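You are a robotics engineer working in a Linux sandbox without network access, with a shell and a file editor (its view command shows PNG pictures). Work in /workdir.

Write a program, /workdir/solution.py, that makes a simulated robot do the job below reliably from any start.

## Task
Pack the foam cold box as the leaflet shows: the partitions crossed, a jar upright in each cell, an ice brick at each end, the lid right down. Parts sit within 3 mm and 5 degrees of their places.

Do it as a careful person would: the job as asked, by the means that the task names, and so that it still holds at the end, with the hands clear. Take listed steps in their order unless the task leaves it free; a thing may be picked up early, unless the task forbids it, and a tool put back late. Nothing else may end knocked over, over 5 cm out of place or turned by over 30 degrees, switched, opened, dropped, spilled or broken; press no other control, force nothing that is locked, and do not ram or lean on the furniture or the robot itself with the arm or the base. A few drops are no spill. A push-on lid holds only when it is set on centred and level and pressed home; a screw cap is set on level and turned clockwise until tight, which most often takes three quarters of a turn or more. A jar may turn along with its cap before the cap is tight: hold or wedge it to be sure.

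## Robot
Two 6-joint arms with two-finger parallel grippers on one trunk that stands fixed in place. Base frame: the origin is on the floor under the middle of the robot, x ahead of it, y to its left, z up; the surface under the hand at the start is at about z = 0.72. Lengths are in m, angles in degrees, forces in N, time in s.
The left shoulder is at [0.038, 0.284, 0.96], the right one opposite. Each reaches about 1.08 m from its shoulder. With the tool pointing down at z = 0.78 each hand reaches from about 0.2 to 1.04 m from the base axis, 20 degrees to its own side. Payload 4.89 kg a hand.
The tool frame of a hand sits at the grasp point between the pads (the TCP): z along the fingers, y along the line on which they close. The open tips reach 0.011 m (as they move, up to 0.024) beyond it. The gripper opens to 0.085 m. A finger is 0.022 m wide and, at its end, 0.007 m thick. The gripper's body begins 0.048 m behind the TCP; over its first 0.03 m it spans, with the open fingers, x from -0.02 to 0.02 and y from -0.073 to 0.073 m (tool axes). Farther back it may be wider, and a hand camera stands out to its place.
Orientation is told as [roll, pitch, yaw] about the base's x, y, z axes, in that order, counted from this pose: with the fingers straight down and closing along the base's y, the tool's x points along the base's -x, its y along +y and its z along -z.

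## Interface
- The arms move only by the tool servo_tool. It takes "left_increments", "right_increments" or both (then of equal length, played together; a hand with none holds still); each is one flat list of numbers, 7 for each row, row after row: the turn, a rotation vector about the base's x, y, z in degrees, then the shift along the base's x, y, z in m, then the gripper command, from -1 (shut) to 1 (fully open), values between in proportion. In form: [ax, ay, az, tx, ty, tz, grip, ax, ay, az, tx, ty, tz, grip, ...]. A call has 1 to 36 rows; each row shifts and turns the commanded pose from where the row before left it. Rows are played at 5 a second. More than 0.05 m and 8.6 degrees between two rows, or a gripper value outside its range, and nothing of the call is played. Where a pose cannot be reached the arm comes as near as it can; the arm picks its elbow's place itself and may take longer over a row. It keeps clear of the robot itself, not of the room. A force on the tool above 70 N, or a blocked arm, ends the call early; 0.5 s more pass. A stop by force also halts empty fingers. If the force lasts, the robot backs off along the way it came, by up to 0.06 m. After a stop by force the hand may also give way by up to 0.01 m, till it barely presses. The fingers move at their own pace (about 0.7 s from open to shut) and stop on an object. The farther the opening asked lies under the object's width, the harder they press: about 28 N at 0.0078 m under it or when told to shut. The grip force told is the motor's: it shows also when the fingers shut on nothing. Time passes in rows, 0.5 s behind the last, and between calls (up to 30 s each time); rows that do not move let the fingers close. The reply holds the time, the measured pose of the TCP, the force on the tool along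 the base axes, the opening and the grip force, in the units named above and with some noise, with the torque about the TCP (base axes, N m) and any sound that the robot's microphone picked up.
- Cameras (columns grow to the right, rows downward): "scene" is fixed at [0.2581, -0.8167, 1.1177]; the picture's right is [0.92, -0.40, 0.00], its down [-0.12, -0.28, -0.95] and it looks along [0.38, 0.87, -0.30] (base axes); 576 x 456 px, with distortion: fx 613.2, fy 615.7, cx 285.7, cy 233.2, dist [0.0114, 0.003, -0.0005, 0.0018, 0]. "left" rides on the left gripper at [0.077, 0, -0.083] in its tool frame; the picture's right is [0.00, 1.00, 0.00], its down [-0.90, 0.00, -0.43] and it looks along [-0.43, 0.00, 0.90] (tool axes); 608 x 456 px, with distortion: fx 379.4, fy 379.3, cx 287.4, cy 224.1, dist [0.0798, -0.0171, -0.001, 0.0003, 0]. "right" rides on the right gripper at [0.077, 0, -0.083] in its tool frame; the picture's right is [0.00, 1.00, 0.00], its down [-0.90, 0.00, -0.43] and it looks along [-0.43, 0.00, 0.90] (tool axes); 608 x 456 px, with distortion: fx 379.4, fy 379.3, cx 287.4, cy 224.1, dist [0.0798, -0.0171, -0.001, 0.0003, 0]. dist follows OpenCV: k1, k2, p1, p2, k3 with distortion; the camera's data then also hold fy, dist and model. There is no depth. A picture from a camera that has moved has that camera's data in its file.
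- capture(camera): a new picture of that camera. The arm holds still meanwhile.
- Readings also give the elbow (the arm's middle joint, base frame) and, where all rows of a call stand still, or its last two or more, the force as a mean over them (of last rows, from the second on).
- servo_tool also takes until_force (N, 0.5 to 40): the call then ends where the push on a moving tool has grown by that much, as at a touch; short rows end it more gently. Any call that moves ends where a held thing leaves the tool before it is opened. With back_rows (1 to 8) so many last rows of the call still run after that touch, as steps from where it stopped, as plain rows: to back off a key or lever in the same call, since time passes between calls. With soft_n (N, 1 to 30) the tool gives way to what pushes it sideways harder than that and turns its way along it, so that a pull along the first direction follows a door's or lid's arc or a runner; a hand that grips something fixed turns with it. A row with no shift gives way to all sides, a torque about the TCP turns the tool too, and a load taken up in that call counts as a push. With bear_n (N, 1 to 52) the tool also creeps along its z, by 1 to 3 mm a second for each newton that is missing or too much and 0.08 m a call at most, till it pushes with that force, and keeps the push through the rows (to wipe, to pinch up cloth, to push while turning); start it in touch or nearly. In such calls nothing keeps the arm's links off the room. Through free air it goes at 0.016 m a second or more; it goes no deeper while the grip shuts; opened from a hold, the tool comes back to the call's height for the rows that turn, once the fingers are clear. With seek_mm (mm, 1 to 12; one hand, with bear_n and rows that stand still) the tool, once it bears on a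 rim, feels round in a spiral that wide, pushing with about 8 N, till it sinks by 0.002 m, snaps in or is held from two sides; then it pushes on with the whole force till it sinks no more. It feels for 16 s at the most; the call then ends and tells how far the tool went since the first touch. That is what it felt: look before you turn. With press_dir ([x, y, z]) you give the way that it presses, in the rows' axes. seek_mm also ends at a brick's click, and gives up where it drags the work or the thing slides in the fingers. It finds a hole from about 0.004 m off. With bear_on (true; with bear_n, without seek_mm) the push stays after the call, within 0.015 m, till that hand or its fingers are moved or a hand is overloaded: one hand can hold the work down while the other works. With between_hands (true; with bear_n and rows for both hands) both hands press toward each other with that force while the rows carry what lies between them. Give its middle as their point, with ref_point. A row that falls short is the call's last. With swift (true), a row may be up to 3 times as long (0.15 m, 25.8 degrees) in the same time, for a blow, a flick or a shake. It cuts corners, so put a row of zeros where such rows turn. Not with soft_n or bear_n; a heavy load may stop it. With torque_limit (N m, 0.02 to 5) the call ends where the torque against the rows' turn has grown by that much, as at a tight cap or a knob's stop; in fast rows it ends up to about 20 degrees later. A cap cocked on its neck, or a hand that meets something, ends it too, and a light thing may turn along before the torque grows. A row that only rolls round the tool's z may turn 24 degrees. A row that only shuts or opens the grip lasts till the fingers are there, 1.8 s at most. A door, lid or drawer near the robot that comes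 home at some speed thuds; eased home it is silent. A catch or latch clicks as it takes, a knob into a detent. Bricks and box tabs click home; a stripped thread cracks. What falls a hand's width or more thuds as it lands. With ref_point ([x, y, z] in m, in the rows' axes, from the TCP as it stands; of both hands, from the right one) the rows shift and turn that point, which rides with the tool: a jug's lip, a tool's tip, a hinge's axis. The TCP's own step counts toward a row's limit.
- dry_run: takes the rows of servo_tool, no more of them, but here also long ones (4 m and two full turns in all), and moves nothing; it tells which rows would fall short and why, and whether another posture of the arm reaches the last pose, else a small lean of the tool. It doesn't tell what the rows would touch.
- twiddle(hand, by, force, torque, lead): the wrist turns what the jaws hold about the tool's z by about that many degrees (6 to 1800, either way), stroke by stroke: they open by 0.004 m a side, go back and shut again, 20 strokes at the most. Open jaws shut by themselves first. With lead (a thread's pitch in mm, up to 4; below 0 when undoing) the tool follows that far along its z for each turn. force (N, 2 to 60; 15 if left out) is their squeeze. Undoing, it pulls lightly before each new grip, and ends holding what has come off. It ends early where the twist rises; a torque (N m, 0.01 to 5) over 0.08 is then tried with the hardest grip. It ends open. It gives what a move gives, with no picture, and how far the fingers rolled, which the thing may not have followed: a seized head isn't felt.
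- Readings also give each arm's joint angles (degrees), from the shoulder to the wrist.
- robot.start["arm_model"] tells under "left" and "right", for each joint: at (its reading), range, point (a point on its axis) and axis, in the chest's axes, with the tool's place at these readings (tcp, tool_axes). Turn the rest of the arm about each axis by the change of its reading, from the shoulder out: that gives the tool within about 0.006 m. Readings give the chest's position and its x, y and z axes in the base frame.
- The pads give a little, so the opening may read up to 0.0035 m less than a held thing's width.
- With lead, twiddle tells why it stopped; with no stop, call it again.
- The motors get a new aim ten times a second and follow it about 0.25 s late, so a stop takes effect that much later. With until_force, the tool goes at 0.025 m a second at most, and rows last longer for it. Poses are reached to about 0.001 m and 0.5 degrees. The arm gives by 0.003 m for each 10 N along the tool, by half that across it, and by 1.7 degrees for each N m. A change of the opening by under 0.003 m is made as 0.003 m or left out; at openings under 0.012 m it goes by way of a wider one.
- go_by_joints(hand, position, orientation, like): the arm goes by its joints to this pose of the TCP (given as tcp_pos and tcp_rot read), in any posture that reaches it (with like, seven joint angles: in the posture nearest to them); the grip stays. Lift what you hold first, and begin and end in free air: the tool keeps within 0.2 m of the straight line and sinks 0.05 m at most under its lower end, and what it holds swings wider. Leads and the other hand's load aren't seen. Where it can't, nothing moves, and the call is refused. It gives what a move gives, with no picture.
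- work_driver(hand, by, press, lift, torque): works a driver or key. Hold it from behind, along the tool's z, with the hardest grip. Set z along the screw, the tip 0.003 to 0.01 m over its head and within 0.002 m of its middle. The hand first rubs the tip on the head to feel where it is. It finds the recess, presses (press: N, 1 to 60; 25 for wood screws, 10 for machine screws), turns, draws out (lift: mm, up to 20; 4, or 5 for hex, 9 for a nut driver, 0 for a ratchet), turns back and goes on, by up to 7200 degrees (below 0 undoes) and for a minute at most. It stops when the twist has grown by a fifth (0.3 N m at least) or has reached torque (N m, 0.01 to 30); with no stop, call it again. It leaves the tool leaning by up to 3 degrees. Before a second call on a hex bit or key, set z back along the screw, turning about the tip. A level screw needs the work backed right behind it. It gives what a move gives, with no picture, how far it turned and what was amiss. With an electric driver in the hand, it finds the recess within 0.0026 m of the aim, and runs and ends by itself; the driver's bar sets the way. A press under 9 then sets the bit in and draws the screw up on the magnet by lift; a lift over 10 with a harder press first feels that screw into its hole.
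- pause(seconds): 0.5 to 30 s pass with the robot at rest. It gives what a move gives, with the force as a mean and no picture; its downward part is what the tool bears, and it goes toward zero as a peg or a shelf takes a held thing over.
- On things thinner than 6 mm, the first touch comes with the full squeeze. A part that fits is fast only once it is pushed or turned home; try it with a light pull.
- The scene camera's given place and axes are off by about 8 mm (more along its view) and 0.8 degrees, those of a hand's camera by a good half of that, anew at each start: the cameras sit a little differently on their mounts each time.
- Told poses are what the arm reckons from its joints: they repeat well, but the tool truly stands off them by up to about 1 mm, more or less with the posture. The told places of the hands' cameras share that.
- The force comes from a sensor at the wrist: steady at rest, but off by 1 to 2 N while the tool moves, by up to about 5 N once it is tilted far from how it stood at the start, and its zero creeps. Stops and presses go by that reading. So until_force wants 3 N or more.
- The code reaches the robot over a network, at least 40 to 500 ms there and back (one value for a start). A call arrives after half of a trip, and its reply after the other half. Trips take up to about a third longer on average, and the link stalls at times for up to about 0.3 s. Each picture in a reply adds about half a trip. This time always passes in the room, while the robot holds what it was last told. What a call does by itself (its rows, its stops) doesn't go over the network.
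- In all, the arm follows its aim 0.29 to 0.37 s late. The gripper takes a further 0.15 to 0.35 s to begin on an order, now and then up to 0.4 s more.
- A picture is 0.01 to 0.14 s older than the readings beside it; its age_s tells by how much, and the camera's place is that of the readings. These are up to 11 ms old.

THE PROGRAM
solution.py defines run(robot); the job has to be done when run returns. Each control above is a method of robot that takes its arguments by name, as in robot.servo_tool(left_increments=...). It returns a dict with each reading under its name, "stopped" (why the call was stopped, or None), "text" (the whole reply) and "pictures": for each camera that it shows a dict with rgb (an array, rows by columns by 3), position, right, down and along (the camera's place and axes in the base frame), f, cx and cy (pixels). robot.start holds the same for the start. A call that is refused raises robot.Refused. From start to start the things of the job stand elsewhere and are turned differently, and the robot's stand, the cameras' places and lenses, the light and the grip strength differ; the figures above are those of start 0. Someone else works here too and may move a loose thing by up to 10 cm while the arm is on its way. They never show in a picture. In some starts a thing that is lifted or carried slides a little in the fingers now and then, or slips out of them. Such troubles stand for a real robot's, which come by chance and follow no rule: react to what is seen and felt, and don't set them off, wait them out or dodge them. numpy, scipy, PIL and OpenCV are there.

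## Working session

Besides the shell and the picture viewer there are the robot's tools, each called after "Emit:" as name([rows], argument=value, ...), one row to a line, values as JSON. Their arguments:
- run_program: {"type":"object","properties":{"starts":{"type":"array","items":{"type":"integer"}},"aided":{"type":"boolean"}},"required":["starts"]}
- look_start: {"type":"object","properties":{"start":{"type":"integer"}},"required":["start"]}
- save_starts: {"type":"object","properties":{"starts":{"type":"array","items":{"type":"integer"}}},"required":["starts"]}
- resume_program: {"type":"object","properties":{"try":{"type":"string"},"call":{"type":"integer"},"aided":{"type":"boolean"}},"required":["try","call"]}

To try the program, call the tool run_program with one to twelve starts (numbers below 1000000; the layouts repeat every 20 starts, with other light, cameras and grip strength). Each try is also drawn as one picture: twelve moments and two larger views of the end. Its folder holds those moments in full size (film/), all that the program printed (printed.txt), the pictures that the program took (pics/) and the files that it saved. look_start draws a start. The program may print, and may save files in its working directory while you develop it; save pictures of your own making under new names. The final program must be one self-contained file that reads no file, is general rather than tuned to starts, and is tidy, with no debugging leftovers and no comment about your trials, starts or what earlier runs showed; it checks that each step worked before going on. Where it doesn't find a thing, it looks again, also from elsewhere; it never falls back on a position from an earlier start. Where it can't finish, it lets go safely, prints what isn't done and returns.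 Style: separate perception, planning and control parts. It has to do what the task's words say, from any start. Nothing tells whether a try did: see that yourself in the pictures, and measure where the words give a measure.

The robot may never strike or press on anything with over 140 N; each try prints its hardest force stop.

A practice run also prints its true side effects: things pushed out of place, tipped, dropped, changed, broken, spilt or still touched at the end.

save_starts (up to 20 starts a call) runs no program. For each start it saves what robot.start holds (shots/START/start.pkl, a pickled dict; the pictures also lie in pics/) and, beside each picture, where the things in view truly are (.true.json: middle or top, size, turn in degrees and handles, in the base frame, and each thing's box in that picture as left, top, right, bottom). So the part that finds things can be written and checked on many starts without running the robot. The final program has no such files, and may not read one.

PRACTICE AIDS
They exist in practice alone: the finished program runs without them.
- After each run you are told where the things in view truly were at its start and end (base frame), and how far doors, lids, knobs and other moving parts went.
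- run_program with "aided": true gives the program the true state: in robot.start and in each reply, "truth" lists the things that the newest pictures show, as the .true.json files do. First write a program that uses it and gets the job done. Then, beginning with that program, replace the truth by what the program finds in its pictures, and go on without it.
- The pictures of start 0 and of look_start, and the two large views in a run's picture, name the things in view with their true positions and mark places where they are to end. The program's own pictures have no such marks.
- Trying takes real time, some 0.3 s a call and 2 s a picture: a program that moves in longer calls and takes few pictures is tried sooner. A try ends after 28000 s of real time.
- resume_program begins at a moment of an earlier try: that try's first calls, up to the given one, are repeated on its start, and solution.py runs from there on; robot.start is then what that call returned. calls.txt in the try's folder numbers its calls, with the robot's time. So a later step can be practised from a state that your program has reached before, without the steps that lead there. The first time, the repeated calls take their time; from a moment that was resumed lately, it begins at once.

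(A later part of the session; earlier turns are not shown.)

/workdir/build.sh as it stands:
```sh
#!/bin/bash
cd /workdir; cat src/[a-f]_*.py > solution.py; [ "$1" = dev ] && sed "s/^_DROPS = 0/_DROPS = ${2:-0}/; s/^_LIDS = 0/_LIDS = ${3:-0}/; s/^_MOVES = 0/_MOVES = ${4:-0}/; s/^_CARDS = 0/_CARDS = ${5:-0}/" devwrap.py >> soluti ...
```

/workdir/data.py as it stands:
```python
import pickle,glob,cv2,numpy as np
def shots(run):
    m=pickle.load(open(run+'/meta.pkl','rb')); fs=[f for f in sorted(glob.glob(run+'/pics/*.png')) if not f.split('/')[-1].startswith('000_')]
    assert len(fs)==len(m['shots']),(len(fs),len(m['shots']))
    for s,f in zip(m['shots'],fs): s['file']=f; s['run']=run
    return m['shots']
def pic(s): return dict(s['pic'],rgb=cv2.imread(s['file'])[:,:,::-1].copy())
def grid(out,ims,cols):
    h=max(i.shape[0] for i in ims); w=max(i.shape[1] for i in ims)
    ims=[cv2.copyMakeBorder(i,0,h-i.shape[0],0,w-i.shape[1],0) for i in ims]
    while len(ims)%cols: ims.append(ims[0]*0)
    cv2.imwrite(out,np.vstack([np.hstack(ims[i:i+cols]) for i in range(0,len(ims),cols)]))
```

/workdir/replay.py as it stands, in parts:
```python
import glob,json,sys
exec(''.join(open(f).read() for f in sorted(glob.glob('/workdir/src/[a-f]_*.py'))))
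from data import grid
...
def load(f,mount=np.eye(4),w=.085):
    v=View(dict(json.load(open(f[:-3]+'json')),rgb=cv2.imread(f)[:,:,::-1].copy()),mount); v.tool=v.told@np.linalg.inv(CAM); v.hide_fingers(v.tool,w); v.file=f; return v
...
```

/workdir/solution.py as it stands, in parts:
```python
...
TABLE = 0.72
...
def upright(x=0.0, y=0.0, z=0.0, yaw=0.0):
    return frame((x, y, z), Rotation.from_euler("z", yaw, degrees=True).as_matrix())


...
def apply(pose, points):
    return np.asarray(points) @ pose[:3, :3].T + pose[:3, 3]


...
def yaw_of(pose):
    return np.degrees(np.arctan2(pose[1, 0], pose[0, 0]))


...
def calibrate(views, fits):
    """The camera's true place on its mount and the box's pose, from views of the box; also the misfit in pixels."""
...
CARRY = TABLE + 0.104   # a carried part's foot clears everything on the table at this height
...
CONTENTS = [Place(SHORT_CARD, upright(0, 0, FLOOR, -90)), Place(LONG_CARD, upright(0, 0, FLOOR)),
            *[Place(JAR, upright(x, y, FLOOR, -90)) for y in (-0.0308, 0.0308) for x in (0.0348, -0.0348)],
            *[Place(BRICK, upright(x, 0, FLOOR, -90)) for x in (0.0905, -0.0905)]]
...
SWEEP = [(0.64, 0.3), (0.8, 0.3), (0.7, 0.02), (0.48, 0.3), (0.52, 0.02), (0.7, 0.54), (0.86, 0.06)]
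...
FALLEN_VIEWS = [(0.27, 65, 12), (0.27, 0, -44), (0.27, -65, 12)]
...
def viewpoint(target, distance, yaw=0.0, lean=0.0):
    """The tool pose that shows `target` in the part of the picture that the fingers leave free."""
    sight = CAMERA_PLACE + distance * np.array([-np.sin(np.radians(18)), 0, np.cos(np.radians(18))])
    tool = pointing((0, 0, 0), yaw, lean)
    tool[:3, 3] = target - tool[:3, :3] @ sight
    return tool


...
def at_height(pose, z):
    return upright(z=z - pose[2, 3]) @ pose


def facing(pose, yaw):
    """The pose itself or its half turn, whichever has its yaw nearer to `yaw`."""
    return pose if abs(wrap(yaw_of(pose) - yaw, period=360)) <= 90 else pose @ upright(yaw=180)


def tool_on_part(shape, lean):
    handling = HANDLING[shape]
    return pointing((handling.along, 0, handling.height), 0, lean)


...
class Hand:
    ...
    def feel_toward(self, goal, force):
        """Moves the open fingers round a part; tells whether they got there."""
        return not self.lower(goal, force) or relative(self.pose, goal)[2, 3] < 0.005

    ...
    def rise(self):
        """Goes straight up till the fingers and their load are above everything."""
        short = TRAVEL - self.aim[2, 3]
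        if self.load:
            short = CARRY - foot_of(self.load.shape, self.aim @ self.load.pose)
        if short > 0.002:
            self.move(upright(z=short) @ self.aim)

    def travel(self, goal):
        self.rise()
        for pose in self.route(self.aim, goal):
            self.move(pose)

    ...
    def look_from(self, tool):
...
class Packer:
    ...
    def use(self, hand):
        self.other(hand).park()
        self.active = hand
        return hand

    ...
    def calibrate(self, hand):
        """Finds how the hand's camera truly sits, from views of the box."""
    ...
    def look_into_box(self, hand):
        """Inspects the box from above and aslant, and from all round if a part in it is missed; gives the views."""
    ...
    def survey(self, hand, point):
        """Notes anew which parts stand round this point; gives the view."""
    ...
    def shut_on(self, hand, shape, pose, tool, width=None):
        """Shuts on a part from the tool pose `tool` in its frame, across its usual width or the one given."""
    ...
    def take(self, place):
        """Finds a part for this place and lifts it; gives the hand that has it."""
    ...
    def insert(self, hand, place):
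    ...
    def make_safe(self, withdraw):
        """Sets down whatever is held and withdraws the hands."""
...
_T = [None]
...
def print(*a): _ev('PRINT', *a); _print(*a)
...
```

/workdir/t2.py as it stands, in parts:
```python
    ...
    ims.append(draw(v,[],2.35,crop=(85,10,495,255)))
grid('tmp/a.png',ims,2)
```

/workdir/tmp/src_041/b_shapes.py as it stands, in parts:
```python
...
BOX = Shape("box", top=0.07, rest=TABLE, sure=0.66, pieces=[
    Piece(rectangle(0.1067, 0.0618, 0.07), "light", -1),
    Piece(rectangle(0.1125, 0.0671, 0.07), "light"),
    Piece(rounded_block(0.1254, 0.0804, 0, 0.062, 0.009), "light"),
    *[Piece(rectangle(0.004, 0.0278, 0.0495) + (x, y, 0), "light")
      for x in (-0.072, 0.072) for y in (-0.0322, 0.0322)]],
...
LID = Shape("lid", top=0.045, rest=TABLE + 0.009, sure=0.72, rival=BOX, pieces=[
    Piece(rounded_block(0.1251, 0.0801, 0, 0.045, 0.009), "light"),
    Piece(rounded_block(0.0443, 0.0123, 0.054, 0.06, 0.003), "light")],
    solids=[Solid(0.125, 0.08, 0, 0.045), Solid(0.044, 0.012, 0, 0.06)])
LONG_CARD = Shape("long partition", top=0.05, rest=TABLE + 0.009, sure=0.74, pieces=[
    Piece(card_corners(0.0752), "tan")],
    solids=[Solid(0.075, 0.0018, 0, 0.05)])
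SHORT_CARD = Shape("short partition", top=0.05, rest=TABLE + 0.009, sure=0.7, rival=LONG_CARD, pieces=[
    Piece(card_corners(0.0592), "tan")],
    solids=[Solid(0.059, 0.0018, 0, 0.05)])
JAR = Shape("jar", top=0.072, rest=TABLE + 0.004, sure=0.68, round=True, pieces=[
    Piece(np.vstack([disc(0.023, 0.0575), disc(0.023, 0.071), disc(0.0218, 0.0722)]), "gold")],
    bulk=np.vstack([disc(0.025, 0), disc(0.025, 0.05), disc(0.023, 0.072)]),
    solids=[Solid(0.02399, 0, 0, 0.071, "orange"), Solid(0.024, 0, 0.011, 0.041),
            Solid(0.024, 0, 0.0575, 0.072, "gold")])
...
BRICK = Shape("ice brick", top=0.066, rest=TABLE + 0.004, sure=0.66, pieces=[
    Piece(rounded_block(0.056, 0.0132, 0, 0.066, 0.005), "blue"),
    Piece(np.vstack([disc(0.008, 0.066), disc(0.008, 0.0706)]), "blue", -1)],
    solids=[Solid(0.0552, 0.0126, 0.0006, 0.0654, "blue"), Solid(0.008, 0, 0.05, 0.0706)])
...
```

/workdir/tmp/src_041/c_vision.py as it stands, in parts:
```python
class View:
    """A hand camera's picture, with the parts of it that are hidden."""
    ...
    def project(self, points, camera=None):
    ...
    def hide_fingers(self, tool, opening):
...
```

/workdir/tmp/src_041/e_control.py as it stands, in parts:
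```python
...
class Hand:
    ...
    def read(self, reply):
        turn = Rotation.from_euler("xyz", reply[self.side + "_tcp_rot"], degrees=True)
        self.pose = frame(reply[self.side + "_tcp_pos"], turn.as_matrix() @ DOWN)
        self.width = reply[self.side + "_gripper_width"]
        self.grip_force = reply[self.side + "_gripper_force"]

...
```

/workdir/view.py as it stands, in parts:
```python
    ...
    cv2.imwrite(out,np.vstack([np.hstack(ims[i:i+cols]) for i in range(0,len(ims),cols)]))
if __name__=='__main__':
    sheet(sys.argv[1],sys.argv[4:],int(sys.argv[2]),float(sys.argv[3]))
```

```bash
cd /workdir && cat > exp/e17.py <<'E'
def _go(p):
    for hand in reversed(p.hands): p.calibrate(p.use(hand))
    global _CARDS
    r=p.hands[0].robot
    for place in CONTENTS[:2]:
        shape=place.shape; h=p.take(place); home=h.load.origin
        for n in range(4):
            _CARDS = 3 if n<3 else 0
            r.cards=set()
            try: p.insert(h, place); h.rise(); break
            except Setback as e: p.make_safe(Hand.rise)
            try: p.look_into_box(h)
            except Setback as e: print(e)
            found=None
            for x,y in SWEEP[:3:2]:
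                p.survey(h,np.array([x,y,TABLE+.06]))
                found=next((t for t in _T[0] if t['name']==shape.name),found)
            if not found: print('lost'); break
            c=np.array(found['centre'])
            print(shape.name[0],apply(np.linalg.inv(p.box),c).round(3),found['tilt'],len(p.seen[shape]))
            for st in FALLEN_VIEWS: h.look_from(viewpoint(c,*st))
            if found['tilt']>4: break
            pose=facing(upright(c[0],c[1],c[2]-.025,found['yaw']),15); tool=tool_on_part(shape,0)
            try:
                h.opening=.016; h.travel(pose@upright(z=.06)@tool); h.feel_toward(pose@tool,6); p.shut_on(h,shape,pose,tool)
                h.load.origin=home; h.travel(at_height(facing(home,yaw_of(pose)),CARRY)@tool)
            except Setback as e: print(e); break
Packer.run=_go
E
./build.sh dev 0 0 0 3 && cat exp/e17.py >> solution.py && python3 -c "import solution"
```

```text
2065 solution.py
```

Emit:
run_program(starts=[43,44,45,46,47,48,49,50,51,52], aided=true)

```text
start 43: the program ran to its end; ended at 274 s after 116 calls; force stops 0; side effects: none; picture: runs/046_start43/film.png
truly, at the start (base frame, m): foam cold box middle [0.75, 0.06, 0.755], turned -90.0 degrees; short partition middle [0.627, 0.384, 0.754], turned -91.0 degrees; long partition middle [0.679, 0.383, 0.754], turned -91.0 degrees; crab roe jar middle [0.702, -0.145, 0.76], turned -94.0 degrees; crab roe jar middle [0.696, -0.228, 0.76], turned -94.0 degrees; crab roe jar middle [0.62, -0.139, 0.76], turned -94.0 degrees; crab roe jar middle [0.614, -0.223, 0.76], turned -94.0 degrees; blue ice brick middle [0.811, -0.154, 0.759], turned -94.0 degrees; blue ice brick middle [0.806, -0.234, 0.759], turned -94.0 degrees;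 foam lid middle [0.841, 0.386, 0.759], turned 164.0 degrees; new waybill label middle [0.695, -0.515, 0.795], turned -90.0 degrees; red tape gun middle [0.753, -0.386, 0.749], turned 2.0 degrees; label feeder middle [0.721, -0.515, 0.757], turned -90.0 degrees; jar tray middle [0.724, -0.188, 0.727], turned -94.0 degrees
truly, at the end (base frame, m): foam cold box middle [0.75, 0.06, 0.755], turned -90.0 degrees; short partition middle [0.6, 0.372, 0.735], turned -90.0 degrees; long partition middle [0.751, 0.205, 0.771], turned -79.0 degrees; crab roe jar middle [0.702, -0.145, 0.76], turned -94.0 degrees; crab roe jar middle [0.696, -0.228, 0.76], turned -94.0 degrees; crab roe jar middle [0.62, -0.139, 0.76], turned -94.0 degrees; crab roe jar middle [0.614, -0.223, 0.76], turned -94.0 degrees; blue ice brick middle [0.811, -0.154, 0.759], turned -94.0 degrees; blue ice brick middle [0.806, -0.234, 0.759], turned -94.0 degrees; foam lid middle [0.858, 0.386, 0.759], turned 164.0 degrees; partition rack middle [0.747, 0.382, 0.732], turned -91.0 degrees; new waybill label middle [0.695, -0.515, 0.795], turned -90.0 degrees; cold box leaflet middle [1.008, -0.038, 0.853], turned -92.0 degrees; label feeder middle [0.721, -0.515, 0.757], turned -90.0 degrees; red tape gun middle [0.753, -0.386, 0.749], turned 2.0 degrees
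s [0.264 0.101 0.034] 0 1
the short partition slipped out of the fingers
l [ 0.146 -0.     0.051] 95 0

start 44: the program ran to its end; ended at 283 s after 113 calls; force stops 0; side effects: none; picture: runs/046_start44/film.png
truly, at the start (base frame, m): foam cold box middle [0.757, 0.059, 0.755], turned -83.0 degrees; short partition middle [0.607, 0.387, 0.754], turned -90.0 degrees; long partition middle [0.659, 0.387, 0.754], turned -90.0 degrees; crab roe jar middle [0.712, -0.159, 0.76], turned -83.0 degrees; crab roe jar middle [0.722, -0.242, 0.76], turned -83.0 degrees; crab roe jar middle [0.631, -0.168, 0.76], turned -83.0 degrees; crab roe jar middle [0.64, -0.252, 0.76], turned -83.0 degrees; blue ice brick middle [0.822, -0.148, 0.759], turned -83.0 degrees; blue ice brick middle [0.831, -0.228, 0.759], turned -83.0 degrees; foam lid middle [0.821, 0.424, 0.759], turned -37.0 degrees; partition rack middle [0.727, 0.387, 0.732], turned -90.0 degrees; new waybill label middle [0.695, -0.515, 0.795], turned -90.0 degrees; red tape gun middle [0.754, -0.386, 0.749], turned 2.0 degrees; label feeder middle [0.721, -0.515, 0.757], turned -90.0 degrees; jar tray middle [0.742, -0.198, 0.727], turned -83.0 degrees; cold box leaflet middle [1.036, 0.015, 0.853], turned -85.0 degrees
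truly, at the end (base frame, m): foam cold box middle [0.757, 0.059, 0.755], turned -83.0 degrees; short partition middle [0.748, 0.077, 0.785], turned -171.0 degrees; long partition middle [0.742, 0.207, 0.77], turned -79.0 degrees; crab roe jar middle [0.712, -0.159, 0.76], turned -83.0 degrees; crab roe jar middle [0.722, -0.242, 0.76], turned -83.0 degrees; crab roe jar middle [0.631, -0.168, 0.76], turned -83.0 degrees; crab roe jar middle [0.64, -0.252, 0.76], turned -83.0 degrees; blue ice brick middle [0.822, -0.148, 0.759], turned -83.0 degrees; blue ice brick middle [0.831, -0.228, 0.759], turned -83.0 degrees; foam lid middle [0.82, 0.424, 0.759], turned -37.0 degrees; partition rack middle [0.726, 0.387, 0.732], turned -90.0 degrees; new waybill label middle [0.695, -0.515, 0.795], turned -90.0 degrees; cold box leaflet middle [1.036, 0.015, 0.853], turned -85.0 degrees; label feeder middle [0.721, -0.515, 0.757], turned -90.0 degrees; red tape gun middle [0.754, -0.386, 0.749], turned 2.0 degrees
s [0.019 0.006 0.065] 32 0
l [0.317 0.056 0.05 ] 0 1
l [ 0.149 -0.003  0.05 ] 92 0

start 45: the program ran to its end; ended at 251 s after 106 calls; force stops 0; side effects: none; picture: runs/046_start45/film.png
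truly, at the start (base frame, m): foam cold box middle [0.74, 0.009, 0.755], turned -122.0 degrees; short partition middle [0.639, 0.331, 0.754], turned -87.0 degrees; long partition middle [0.691, 0.333, 0.754], turned -87.0 degrees; crab roe jar middle [0.697, -0.215, 0.76], turned -87.0 degrees; crab roe jar middle [0.701, -0.299, 0.76], turned -87.0 degrees; crab roe jar middle [0.615, -0.219, 0.76], turned -87.0 degrees; crab roe jar middle [0.619, -0.303, 0.76], turned -87.0 degrees; blue ice brick middle [0.807, -0.212, 0.759], turned -87.0 degrees; blue ice brick middle [0.811, -0.291, 0.759], turned -87.0 degrees; foam lid middle [0.8, 0.374, 0.759], turned -95.0 degrees; new waybill label middle [0.695, -0.565, 0.795], turned -90.0 degrees; red tape gun middle [0.753, -0.436, 0.749], turned 2.0 degrees; jar tray middle [0.724, -0.256, 0.727], turned -87.0 degrees; label feeder middle [0.721, -0.565, 0.757], turned -90.0 degrees
truly, at the end (base frame, m): foam cold box middle [0.74, 0.009, 0.755], turned -122.0 degrees; short partition middle [0.713, 0.06, 0.787], turned 178.0 degrees; long partition middle [0.716, 0.193, 0.752], turned -99.0 degrees; crab roe jar middle [0.697, -0.215, 0.76], turned -87.0 degrees; crab roe jar middle [0.701, -0.299, 0.76], turned -87.0 degrees; crab roe jar middle [0.615, -0.219, 0.76], turned -87.0 degrees; crab roe jar middle [0.619, -0.303, 0.76], turned -87.0 degrees; blue ice brick middle [0.807, -0.212, 0.759], turned -87.0 degrees; blue ice brick middle [0.811, -0.291, 0.759], turned -87.0 degrees; foam lid middle [0.821, 0.376, 0.759], turned -95.0 degrees; partition rack middle [0.759, 0.337, 0.732], turned -87.0 degrees; new waybill label middle [0.695, -0.565, 0.795], turned -90.0 degrees; label feeder middle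 [0.721, -0.565, 0.757], turned -90.0 degrees; red tape gun middle [0.753, -0.436, 0.749], turned 2.0 degrees
s [0.028 0.051 0.067] 100 0
l [0.142 0.12  0.032] 19 0

start 46: the program ran to its end; ended at 223 s after 87 calls; force stops 0; side effects: none; picture: runs/046_start46/film.png
truly, at the start (base frame, m): foam cold box middle [0.7, 0.101, 0.755], turned -90.0 degrees; short partition middle [0.552, 0.43, 0.754], turned -88.0 degrees; long partition middle [0.604, 0.431, 0.754], turned -88.0 degrees; crab roe jar middle [0.696, -0.115, 0.76], turned -89.0 degrees; crab roe jar middle [0.698, -0.199, 0.76], turned -89.0 degrees; crab roe jar middle [0.614, -0.117, 0.76], turned -89.0 degrees; crab roe jar middle [0.616, -0.201, 0.76], turned -89.0 degrees; blue ice brick middle [0.806, -0.114, 0.759], turned -89.0 degrees; blue ice brick middle [0.808, -0.194, 0.759], turned -89.0 degrees; foam lid middle [0.73, 0.435, 0.759], turned -88.0 degrees; jar tray middle [0.722, -0.156, 0.727], turned -89.0 degrees; red tape gun middle [0.703, -0.336, 0.749], turned 2.0 degrees; new waybill label middle [0.645, -0.465, 0.795], turned -90.0 degrees; partition rack middle [0.672, 0.434, 0.732], turned -88.0 degrees; label feeder middle [0.671, -0.465, 0.757], turned -90.0 degrees
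truly, at the end (base frame, m): foam cold box middle [0.7, 0.101, 0.755], turned -90.0 degrees; short partition middle [0.695, 0.172, 0.779], turned -154.0 degrees; long partition middle [0.683, 0.257, 0.785], turned -87.0 degrees; crab roe jar middle [0.696, -0.115, 0.76], turned -89.0 degrees; crab roe jar middle [0.698, -0.199, 0.76], turned -89.0 degrees; crab roe jar middle [0.614, -0.117, 0.76], turned -89.0 degrees; crab roe jar middle [0.616, -0.201, 0.76], turned -89.0 degrees; blue ice brick middle [0.806, -0.114, 0.759], turned -89.0 degrees; blue ice brick middle [0.808, -0.194, 0.759], turned -89.0 degrees; foam lid middle [0.73, 0.435, 0.759], turned -88.0 degrees; partition rack middle [0.672, 0.434, 0.732], turned -88.0 degrees; new waybill label middle [0.645, -0.465, 0.795], turned -90.0 degrees; label feeder middle [0.671, -0.465, 0.757], turned -90.0 degrees; red tape gun middle [0.703, -0.336, 0.749], turned 2.0 degrees
s [0.078 0.009 0.061] 49 0
l [0.155 0.017 0.065] 90 0

start 47: the program ran to its end; ended at 197 s after 86 calls; force stops 0; side effects: none; picture: runs/046_start47/film.png
truly, at the start (base frame, m): foam cold box middle [0.72, 0.003, 0.755], turned -81.0 degrees; short partition middle [0.622, 0.342, 0.754], turned -92.0 degrees; long partition middle [0.674, 0.34, 0.754], turned -92.0 degrees; crab roe jar middle [0.732, -0.215, 0.76], turned -90.0 degrees; crab roe jar middle [0.731, -0.299, 0.76], turned -90.0 degrees; crab roe jar middle [0.65, -0.215, 0.76], turned -90.0 degrees; crab roe jar middle [0.649, -0.299, 0.76], turned -90.0 degrees; blue ice brick middle [0.842, -0.218, 0.759], turned -90.0 degrees; blue ice brick middle [0.841, -0.298, 0.759], turned -90.0 degrees; foam lid middle [0.8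, 0.336, 0.759], turned -92.0 degrees; jar tray middle [0.756, -0.257, 0.727], turned -90.0 degrees; red tape gun middle [0.754, -0.436, 0.749], turned 2.0 degrees; new waybill label middle [0.695, -0.565, 0.795], turned -90.0 degrees; partition rack middle [0.742, 0.338, 0.732], turned -92.0 degrees; label feeder middle [0.721, -0.565, 0.757], turned -90.0 degrees
truly, at the end (base frame, m): foam cold box middle [0.72, 0.003, 0.755], turned -81.0 degrees; short partition middle [0.719, 0.023, 0.752], turned -136.0 degrees; long partition middle [0.744, 0.018, 0.759], turned -88.0 degrees; crab roe jar middle [0.732, -0.215, 0.76], turned -90.0 degrees; crab roe jar middle [0.731, -0.299, 0.76], turned -90.0 degrees; crab roe jar middle [0.65, -0.215, 0.76], turned -90.0 degrees; crab roe jar middle [0.649, -0.299, 0.76], turned -90.0 degrees; blue ice brick middle [0.842, -0.218, 0.759], turned -90.0 degrees; blue ice brick middle [0.841, -0.298, 0.759], turned -90.0 degrees; foam lid middle [0.8, 0.336, 0.759], turned -92.0 degrees; partition rack middle [0.742, 0.338, 0.732], turned -92.0 degrees; jar tray middle [0.756, -0.257, 0.727], turned -90.0 degrees; new waybill label middle [0.695, -0.565, 0.795], turned -90.0 degrees; cold box leaflet middle [1.08, -0.073, 0.853], turned -104.0 degrees; label feeder middle [0.721, -0.565, 0.757], turned -90.0 degrees; red tape gun middle [0.754, -0.436, 0.749], turned 2.0 degrees
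s [ 0.013 -0.002  0.038] 149 0
l [ 0.011 -0.026  0.039] 99 0

start 48: the program ran to its end; ended at 270 s after 114 calls; force stops 0; side effects: none; picture: runs/046_start48/film.png
truly, at the start (base frame, m): foam cold box middle [0.723, -0.045, 0.755], turned -89.0 degrees; short partition middle [0.604, 0.292, 0.754], turned -91.0 degrees; long partition middle [0.656, 0.291, 0.754], turned -91.0 degrees; crab roe jar middle [0.662, -0.249, 0.76], turned -94.0 degrees; crab roe jar middle [0.656, -0.333, 0.76], turned -94.0 degrees; crab roe jar middle [0.58, -0.243, 0.76], turned -94.0 degrees; crab roe jar middle [0.575, -0.327, 0.76], turned -94.0 degrees; blue ice brick middle [0.772, -0.258, 0.759], turned -94.0 degrees; blue ice brick middle [0.766, -0.338, 0.759], turned -94.0 degrees; foam lid middle [0.824, 0.327, 0.758], turned 86.0 degrees; new waybill label middle [0.645, -0.615, 0.795], turned -90.0 degrees; red tape gun middle [0.703, -0.486, 0.749], turned 2.0 degrees; label feeder middle [0.671, -0.615, 0.757], turned -90.0 degrees; partition rack middle [0.724, 0.291, 0.732], turned -91.0 degrees; jar tray middle [0.684, -0.292, 0.727], turned -94.0 degrees
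truly, at the end (base frame, m): foam cold box middle [0.724, -0.045, 0.755], turned -89.0 degrees; short partition middle [0.709, 0.007, 0.786], turned -161.0 degrees; long partition middle [0.751, -0.006, 0.771], turned -85.0 degrees; crab roe jar middle [0.662, -0.249, 0.76], turned -94.0 degrees; crab roe jar middle [0.656, -0.333, 0.76], turned -94.0 degrees; crab roe jar middle [0.58, -0.243, 0.76], turned -94.0 degrees; crab roe jar middle [0.575, -0.327, 0.76], turned -94.0 degrees; blue ice brick middle [0.772, -0.258, 0.759], turned -94.0 degrees; blue ice brick middle [0.766, -0.338, 0.759], turned -94.0 degrees; foam lid middle [0.823, 0.327, 0.758], turned 86.0 degrees; partition rack middle [0.723, 0.291, 0.732], turned -91.0 degrees; cold box leaflet middle [1.027, -0.126, 0.853], turned -102.0 degrees; new waybill label middle [0.645, -0.615, 0.795], turned -90.0 degrees; jar tray middle [0.684, -0.292, 0.727], turned -94.0 degrees; red tape gun middle [0.703, -0.486, 0.749], turned 2.0 degrees; label feeder middle [0.671, -0.615, 0.757], turned -90.0 degrees
s [0.056 0.018 0.063] 94 0
l [0.334 0.064 0.034] 0 1
l [ 0.038 -0.027  0.051] 106 0

start 49: the program ran to its end; ended at 311 s after 134 calls; force stops 0; side effects: none; picture: runs/046_start49/film.png
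truly, at the start (base frame, m): foam cold box middle [0.78, 0.05, 0.755], turned -79.0 degrees; short partition middle [0.655, 0.409, 0.754], turned -92.0 degrees; long partition middle [0.707, 0.408, 0.754], turned -92.0 degrees; crab roe jar middle [0.716, -0.16, 0.76], turned -89.0 degrees; crab roe jar middle [0.717, -0.244, 0.76], turned -89.0 degrees; crab roe jar middle [0.634, -0.161, 0.76], turned -89.0 degrees; crab roe jar middle [0.635, -0.245, 0.76], turned -89.0 degrees; blue ice brick middle [0.826, -0.161, 0.759], turned -89.0 degrees; blue ice brick middle [0.827, -0.241, 0.759], turned -89.0 degrees; foam lid middle [0.872, 0.418, 0.759], turned -25.0 degrees; new waybill label middle [0.695, -0.515, 0.795], turned -90.0 degrees; red tape gun middle [0.753, -0.386, 0.749], turned 2.0 degrees; label feeder middle [0.721, -0.515, 0.757], turned -90.0 degrees; jar tray middle [0.742, -0.202, 0.727], turned -89.0 degrees; partition rack middle [0.775, 0.406, 0.732], turned -92.0 degrees
truly, at the end (base frame, m): foam cold box middle [0.78, 0.05, 0.755], turned -79.0 degrees; short partition middle [0.752, 0.213, 0.755], turned -123.0 degrees; long partition middle [0.741, 0.245, 0.781], turned -86.0 degrees; crab roe jar middle [0.716, -0.16, 0.76], turned -89.0 degrees; crab roe jar middle [0.717, -0.244, 0.76], turned -89.0 degrees; crab roe jar middle [0.634, -0.161, 0.76], turned -89.0 degrees; crab roe jar middle [0.635, -0.245, 0.76], turned -89.0 degrees; blue ice brick middle [0.826, -0.161, 0.759], turned -89.0 degrees; blue ice brick middle [0.827, -0.241, 0.759], turned -89.0 degrees; foam lid middle [0.89, 0.417, 0.759], turned -25.0 degrees; partition rack middle [0.774, 0.406, 0.732], turned -92.0 degrees; new waybill label middle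 [0.695, -0.515, 0.795], turned -90.0 degrees; label feeder middle [0.721, -0.515, 0.757], turned -90.0 degrees; cold box leaflet middle [1.026, 0.007, 0.853], turned -88.0 degrees; red tape gun middle [0.753, -0.386, 0.749], turned 2.0 degrees
s [0.321 0.042 0.034] 0 1
s [ 0.164 -0.006  0.035] 69 0
l [ 0.198 -0.     0.061] 24 0

start 50: the program ran to its end; ended at 213 s after 91 calls; force stops 0; side effects: none; picture: runs/046_start50/film.png
truly, at the start (base frame, m): foam cold box middle [0.682, -0.05, 0.755], turned -99.0 degrees; short partition middle [0.579, 0.307, 0.754], turned -90.0 degrees; long partition middle [0.631, 0.307, 0.754], turned -90.0 degrees; crab roe jar middle [0.678, -0.256, 0.76], turned -88.0 degrees; crab roe jar middle [0.681, -0.34, 0.76], turned -88.0 degrees; crab roe jar middle [0.597, -0.259, 0.76], turned -88.0 degrees; crab roe jar middle [0.599, -0.343, 0.76], turned -88.0 degrees; blue ice brick middle [0.788, -0.255, 0.759], turned -88.0 degrees; blue ice brick middle [0.791, -0.335, 0.759], turned -88.0 degrees; foam lid middle [0.757, 0.308, 0.759], turned -90.0 degrees; jar tray middle [0.705, -0.297, 0.727], turned -88.0 degrees; red tape gun middle [0.704, -0.486, 0.749], turned 2.0 degrees; new waybill label middle [0.645, -0.615, 0.795], turned -90.0 degrees; label feeder middle [0.671, -0.615, 0.757], turned -90.0 degrees
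truly, at the end (base frame, m): foam cold box middle [0.682, -0.05, 0.755], turned -99.0 degrees; short partition middle [0.663, 0.124, 0.721], turned -167.0 degrees; long partition middle [0.626, 0.212, 0.738], turned -101.0 degrees; crab roe jar middle [0.678, -0.256, 0.76], turned -88.0 degrees; crab roe jar middle [0.681, -0.34, 0.76], turned -88.0 degrees; crab roe jar middle [0.597, -0.259, 0.76], turned -88.0 degrees; crab roe jar middle [0.599, -0.343, 0.76], turned -88.0 degrees; blue ice brick middle [0.788, -0.255, 0.759], turned -88.0 degrees; blue ice brick middle [0.791, -0.335, 0.759], turned -88.0 degrees; foam lid middle [0.757, 0.308, 0.759], turned -90.0 degrees; partition rack middle [0.699, 0.308, 0.732], turned -90.0 degrees; new waybill label middle [0.645, -0.615, 0.795], turned -90.0 degrees; red tape gun middle [0.704, -0.486, 0.749], turned 2.0 degrees; label feeder middle [0.671, -0.615, 0.757], turned -90.0 degrees; jar tray middle [0.705, -0.297, 0.727], turned -88.0 degrees
s [0.17  0.044 0.001] 90 0
l [0.252 0.094 0.018] 88 0

start 51: the program crashed; ended at 323 s after 104 calls; force stops 0; side effects: none; picture: runs/046_start51/film.png
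truly, at the start (base frame, m): foam cold box middle [0.735, -0.044, 0.755], turned -87.0 degrees; short partition middle [0.57, 0.312, 0.754], turned -94.0 degrees; long partition middle [0.622, 0.308, 0.754], turned -94.0 degrees; crab roe jar middle [0.648, -0.247, 0.76], turned -87.0 degrees; crab roe jar middle [0.652, -0.331, 0.76], turned -87.0 degrees; crab roe jar middle [0.566, -0.251, 0.76], turned -87.0 degrees; crab roe jar middle [0.57, -0.335, 0.76], turned -87.0 degrees; blue ice brick middle [0.758, -0.244, 0.759], turned -87.0 degrees; blue ice brick middle [0.762, -0.324, 0.759], turned -87.0 degrees; foam lid middle [0.783, 0.288, 0.759], turned 89.0 degrees; new waybill label middle [0.645, -0.615, 0.795], turned -90.0 degrees; red tape gun middle [0.704, -0.486, 0.749], turned 2.0 degrees; partition rack middle [0.689, 0.303, 0.732], turned -94.0 degrees; label feeder middle [0.671, -0.615, 0.757], turned -90.0 degrees; jar tray middle [0.675, -0.288, 0.727], turned -87.0 degrees
truly, at the end (base frame, m): foam cold box middle [0.735, -0.044, 0.755], turned -87.0 degrees; short partition middle [0.6, 0.298, 0.745], turned -94.0 degrees; long partition middle [0.623, 0.308, 0.754], turned -94.0 degrees; crab roe jar middle [0.648, -0.247, 0.76], turned -87.0 degrees; crab roe jar middle [0.652, -0.331, 0.76], turned -87.0 degrees; crab roe jar middle [0.566, -0.251, 0.76], turned -87.0 degrees; crab roe jar middle [0.57, -0.335, 0.76], turned -87.0 degrees; blue ice brick middle [0.758, -0.244, 0.759], turned -87.0 degrees; blue ice brick middle [0.762, -0.324, 0.759], turned -87.0 degrees; foam lid middle [0.783, 0.288, 0.759], turned 89.0 degrees; cold box leaflet middle [1.016, -0.128, 0.853], turned -88.0 degrees; partition rack middle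 [0.689, 0.303, 0.732], turned -94.0 degrees
s [0.348 0.119 0.025] 54 0
Traceback (most recent call last):
  File "solution.py", line 2017, in run
    try: p.run()
         ~~~~~^^
  File "solution.py", line 2071, in _go
    shape=place.shape; h=p.take(place); home=h.load.origin
                         ~~~~~~^^^^^^^
  File "solution.py", line 1522, in take
    raise Setback(f"no {shape.name} is to be seen within reach")
<run_path>.Setback: no long partition is to be seen within reach

start 52: the program ran to its end; ended at 226 s after 91 calls; force stops 0; side effects: none; picture: runs/046_start52/film.png
truly, at the start (base frame, m): foam cold box middle [0.691, -0.044, 0.755], turned -90.0 degrees; short partition middle [0.615, 0.297, 0.754], turned -88.0 degrees; long partition middle [0.667, 0.299, 0.754], turned -88.0 degrees; crab roe jar middle [0.693, -0.245, 0.76], turned -96.0 degrees; crab roe jar middle [0.685, -0.329, 0.76], turned -96.0 degrees; crab roe jar middle [0.612, -0.237, 0.76], turned -96.0 degrees; crab roe jar middle [0.603, -0.321, 0.76], turned -96.0 degrees; blue ice brick middle [0.802, -0.259, 0.759], turned -96.0 degrees; blue ice brick middle [0.794, -0.338, 0.759], turned -96.0 degrees; foam lid middle [0.793, 0.304, 0.759], turned -88.0 degrees; jar tray middle [0.714, -0.29, 0.727], turned -96.0 degrees; red tape gun middle [0.703, -0.486, 0.749], turned 2.0 degrees; partition rack middle [0.735, 0.302, 0.732], turned -88.0 degrees; new waybill label middle [0.645, -0.615, 0.795], turned -90.0 degrees; label feeder middle [0.671, -0.615, 0.757], turned -90.0 degrees
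truly, at the end (base frame, m): foam cold box middle [0.691, -0.044, 0.755], turned -90.0 degrees; short partition middle [0.596, 0.285, 0.741], turned -114.0 degrees; long partition middle [0.693, 0.19, 0.736], turned -88.0 degrees; crab roe jar middle [0.693, -0.245, 0.76], turned -96.0 degrees; crab roe jar middle [0.685, -0.329, 0.76], turned -96.0 degrees; crab roe jar middle [0.612, -0.237, 0.76], turned -96.0 degrees; crab roe jar middle [0.603, -0.321, 0.76], turned -96.0 degrees; blue ice brick middle [0.802, -0.259, 0.759], turned -96.0 degrees; blue ice brick middle [0.794, -0.338, 0.759], turned -96.0 degrees; foam lid middle [0.794, 0.305, 0.759], turned -87.0 degrees; partition rack middle [0.735, 0.302, 0.732], turned -88.0 degrees; new waybill label middle [0.645, -0.615, 0.795], turned -90.0 degrees; red tape gun middle [0.703, -0.486, 0.749], turned 2.0 degrees; label feeder middle [0.671, -0.615, 0.757], turned -90.0 degrees; jar tray middle [0.714, -0.29, 0.727], turned -96.0 degrees
s [0.331 0.096 0.021] 111 0
l [ 0.235 -0.001  0.016] 90 0
```

```bash
cd /workdir && cat dev.py | head -40; cat > cards.py <<'E'
import glob,json,sys,pickle
exec(''.join(open(f).read() for f in sorted(glob.glob('/workdir/src/[a-f]_*.py'))))
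from data import *
NAMES={'foam cold box': BOX, 'foam lid': LID, 'short partition': SHORT_CARD, 'long partition': LONG_CARD, 'crab roe jar': JAR, 'blue ice brick': BRICK}
def view(s):
    v=View(pic(s),s['mount']); v.hide_fingers(s['tcp'],s['w']); v.file=s['file']; return v
def cases():
    out=[]
    for run in sorted(glob.glob('runs/04[56]_*')):
        S=shots(run); ev=pickle.load(open(run+'/meta.pkl','rb'))['ev']
        for i in range(len(S)-2):
            if all(s['name']=='_go/look_from/look' for s in S[i:i+3]):
                name=[t for c,k,t in ev if 'dropper' in t and k<i][-1].split(' ',2)[2].rsplit(' ',2)[0]
                T={}
                for s in S[i-5:i+3]: T.update({t['name']:t for t in s['truth']})
                out.append(dict(run=run,shape=NAMES[name],box=S[i]['box'],near=S[i:i+3],survey=S[i-2:i],inbox=[s for s in S[max(i-10,0):i] if 'look_into' in s['name']][:3],truth=T))
    return out
if __name__=='__main__':
    ims=[]
    for n,c in enumerate(cases()):
        v=view(c['near'][0]); u,w=v.project(np.array(c['truth'][c['shape'].name]['centre'])).astype(int)
        im=cv2.imread(v.file)[max(w-130,0):w+130,max(u-140,0):u+140]; im=cv2.resize(im,None,fx=.8,fy=.8); cv2.putText(im,str(n),(3,15),0,.5,(0,255,255)); ims.append(im)
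    grid('tmp/a.png',ims,7); print(len(ims))
E
python3 cards.py
```

```text
import glob,time
exec(''.join(open(f).read() for f in sorted(glob.glob('/workdir/src/[abc]_*.py'))))
from data import *
NAMES={'foam cold box':BOX,'foam lid':LID,'short partition':SHORT_CARD,'long partition':LONG_CARD,'crab roe jar':JAR,'blue ice brick':BRICK}
def truths(T,shape):
    out=[]
    for t in T:
        if NAMES.get(t['name']) is shape:
            c=t['centre']; out.append(upright(c[0],c[1],c[2]-t['size'][2]/2,t['yaw']+(90 if shape is BRICK else 0)))
    return out
def mkview(s,mount=np.eye(4)):
    v=View(pic(s),mount); v.hide_fingers(s['tcp'],s['w']); return v
def err(p,t):
    d=relative(t,p); return np.r_[d[:3,3]*1000,wrap(yaw_of(d)),tilt_of(d)].round(1)
def draw(v,fits,k=1.0,text='',crop=None):
    im=v.rgb[:,:,::-1]; im=(np.clip(im/np.percentile(im,99.5),0,1)**.7*255).astype(np.uint8)
    im=im.copy(); im[v.clear<.5]=im[v.clear<.5]//2+np.uint8([40,0,40])
    o=np.zeros(2)
    if crop: im=im[crop[1]:crop[3],crop[0]:crop[2]]; o=np.array(crop[:2])
    im=cv2.resize(im,None,fx=k,fy=k,interpolation=cv2.INTER_CUBIC)
    for f in fits:
        for p,ok in zip(v.project(apply(f.pose,f.edges.points)),f.edges.found):
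            cv2.circle(im,tuple(np.round(((p-o+.5)*k-.5)*8).astype(int)),8,(0,255,0) if ok else (0,0,255),-1,cv2.LINE_AA,3)
    cv2.putText(im,text,(3,14),0,.5,(0,255,255)); return im
def calib_run(S,side,verbose=False):
    vs=[];fs=[];m=np.eye(4); ss=[]
    for s in S:
        if s['side']==side and s['name'].startswith('cal'):
            v=mkview(s,m); t=truths(s['truth'],BOX)[0]
            c=[f for dz in ((-.012,-.008,-.004,0,.004,.008,.012) if not vs else (-.003,0,.003)) for f in detect(BOX,v,t[:3,3],0.03,yaws=yaw_of(t)+np.arange(-3,4,1.5),rest=TABLE+dz,leeway=FREE,most=1)]
            f=max(c,key=lambda f:f.support)
            if verbose: print(s['name'],err(f.pose,t),round(f.visible,2),sorted([round(g.support,2) for g in c])[::-1])
            vs.append(v); fs.append(f); ss.append(s)
            m,b,rms=calibrate(vs,fs)
    if verbose: print(side,(m[:3,3]*1000).round(1),Rotation.from_matrix(m[:3,:3]).as_rotvec(degrees=True).round(2),err(b,t),round(rms,2))
    return m,b,vs,fs,ss
25
```

View /workdir/tmp/a.png

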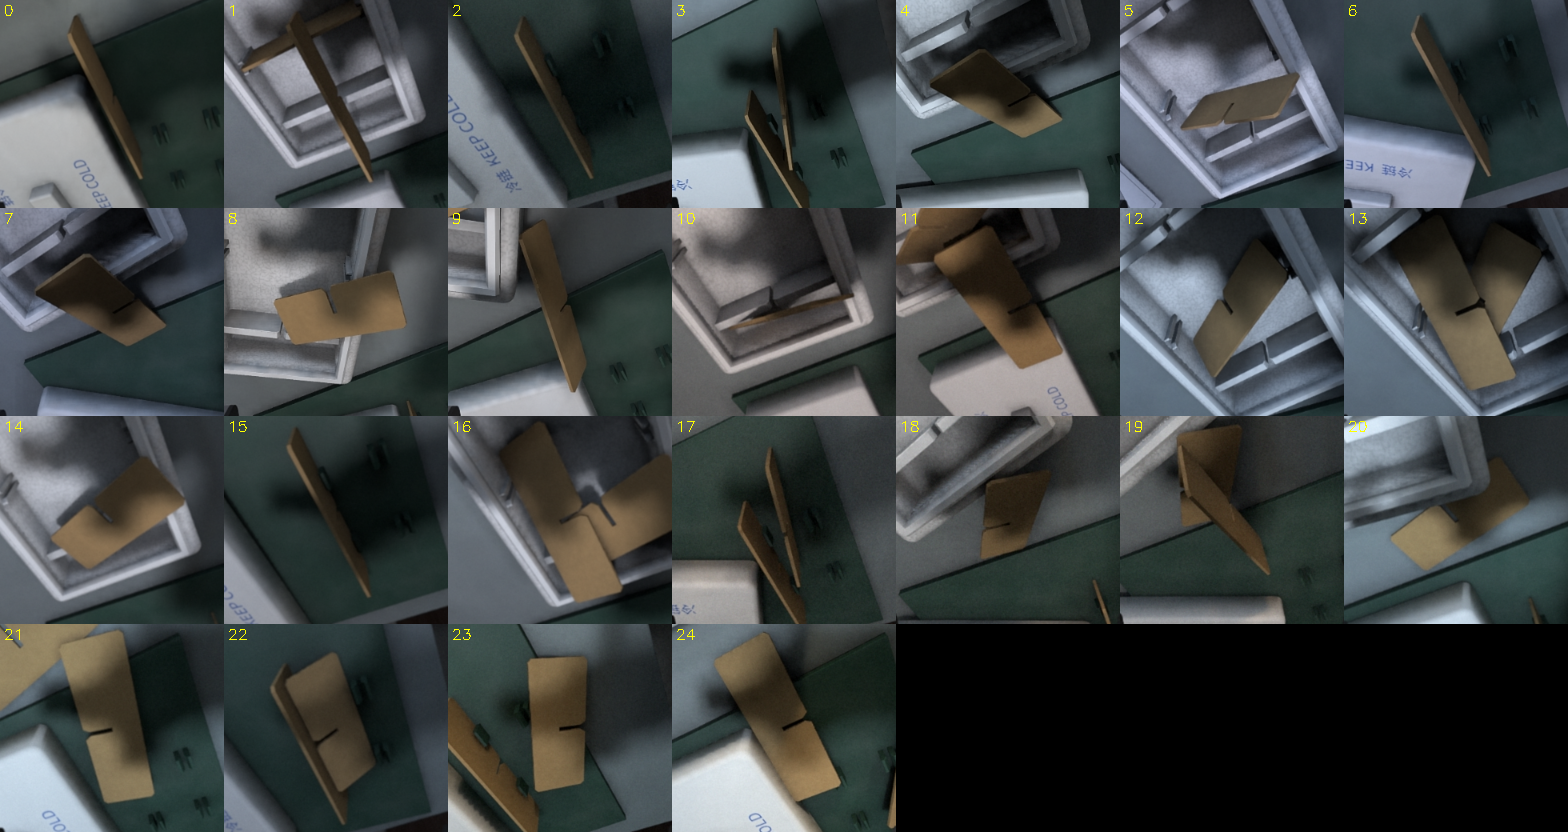

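```bash
cd /workdir && cat > t51.py <<'E'
from cards import *
allc=[]
for n,c in enumerate(cases()):
    row=[]
    for s in c['near']+c['survey'][:1]:
        v=view(s); col=v.colour; m=(col@(1,-1)>.3)&(v.clear>.5)&(v.rgb.sum(axis=2)>45)
        u,w=v.project(np.array(c['truth'][c['shape'].name]['centre'])); yy,xx=np.mgrid[:456,:608]
        m=cv2.erode(np.uint8(m&(np.hypot(xx-u,yy-w)<100)),np.ones((5,5)))>0
        if m.sum()>50: row.append(np.percentile(col[m],[5,50,95],axis=0).T.round(2).tolist()); allc.append(col[m][::5])
    if n%3==0: print(n,row[:2])
a=np.vstack(allc); print(np.percentile(a,[1,5,25,50,75,95,99],axis=0).T.round(2)); print(np.cov(a.T)); d=np.linalg.eigh(np.cov(a.T)); print(np.sqrt(d[0]),d[1])
E
python3 t51.py
```

```text
0 [[[0.18, 0.22, 0.23], [-0.34, -0.31, -0.27]], [[0.15, 0.18, 0.21], [-0.4, -0.34, -0.3]]]
3 [[[0.21, 0.24, 0.29], [-0.5, -0.38, -0.29]], [[0.16, 0.2, 0.26], [-0.44, -0.35, -0.3]]]
6 [[[0.19, 0.22, 0.25], [-0.34, -0.31, -0.29]], [[0.17, 0.19, 0.24], [-0.39, -0.36, -0.3]]]
9 [[[0.21, 0.23, 0.24], [-0.38, -0.35, -0.32]], [[0.19, 0.2, 0.21], [-0.33, -0.31, -0.29]]]
12 [[[0.17, 0.2, 0.21], [-0.35, -0.32, -0.29]], [[0.14, 0.19, 0.2], [-0.33, -0.32, -0.26]]]
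15 [[[0.2, 0.22, 0.25], [-0.37, -0.33, -0.3]], [[0.15, 0.18, 0.23], [-0.42, -0.39, -0.3]]]
18 [[[0.19, 0.22, 0.26], [-0.45, -0.38, -0.33]], [[0.19, 0.21, 0.22], [-0.38, -0.36, -0.33]]]
21 [[[0.19, 0.21, 0.23], [-0.39, -0.35, -0.33]], [[0.18, 0.19, 0.2], [-0.35, -0.34, -0.33]]]
24 [[[0.2, 0.24, 0.3], [-0.47, -0.39, -0.31]], [[0.19, 0.21, 0.24], [-0.39, -0.34, -0.32]]]
[[ 0.15  0.18  0.2   0.22  0.24  0.27  0.31]
 [-0.47 -0.41 -0.37 -0.35 -0.33 -0.31 -0.27]]
[[ 0.00083473 -0.00050017]
 [-0.00050017  0.00120613]]
[0.02206572 0.03942039] [[-0.82099378 -0.57093713]
 [-0.57093713  0.82099378]]
```

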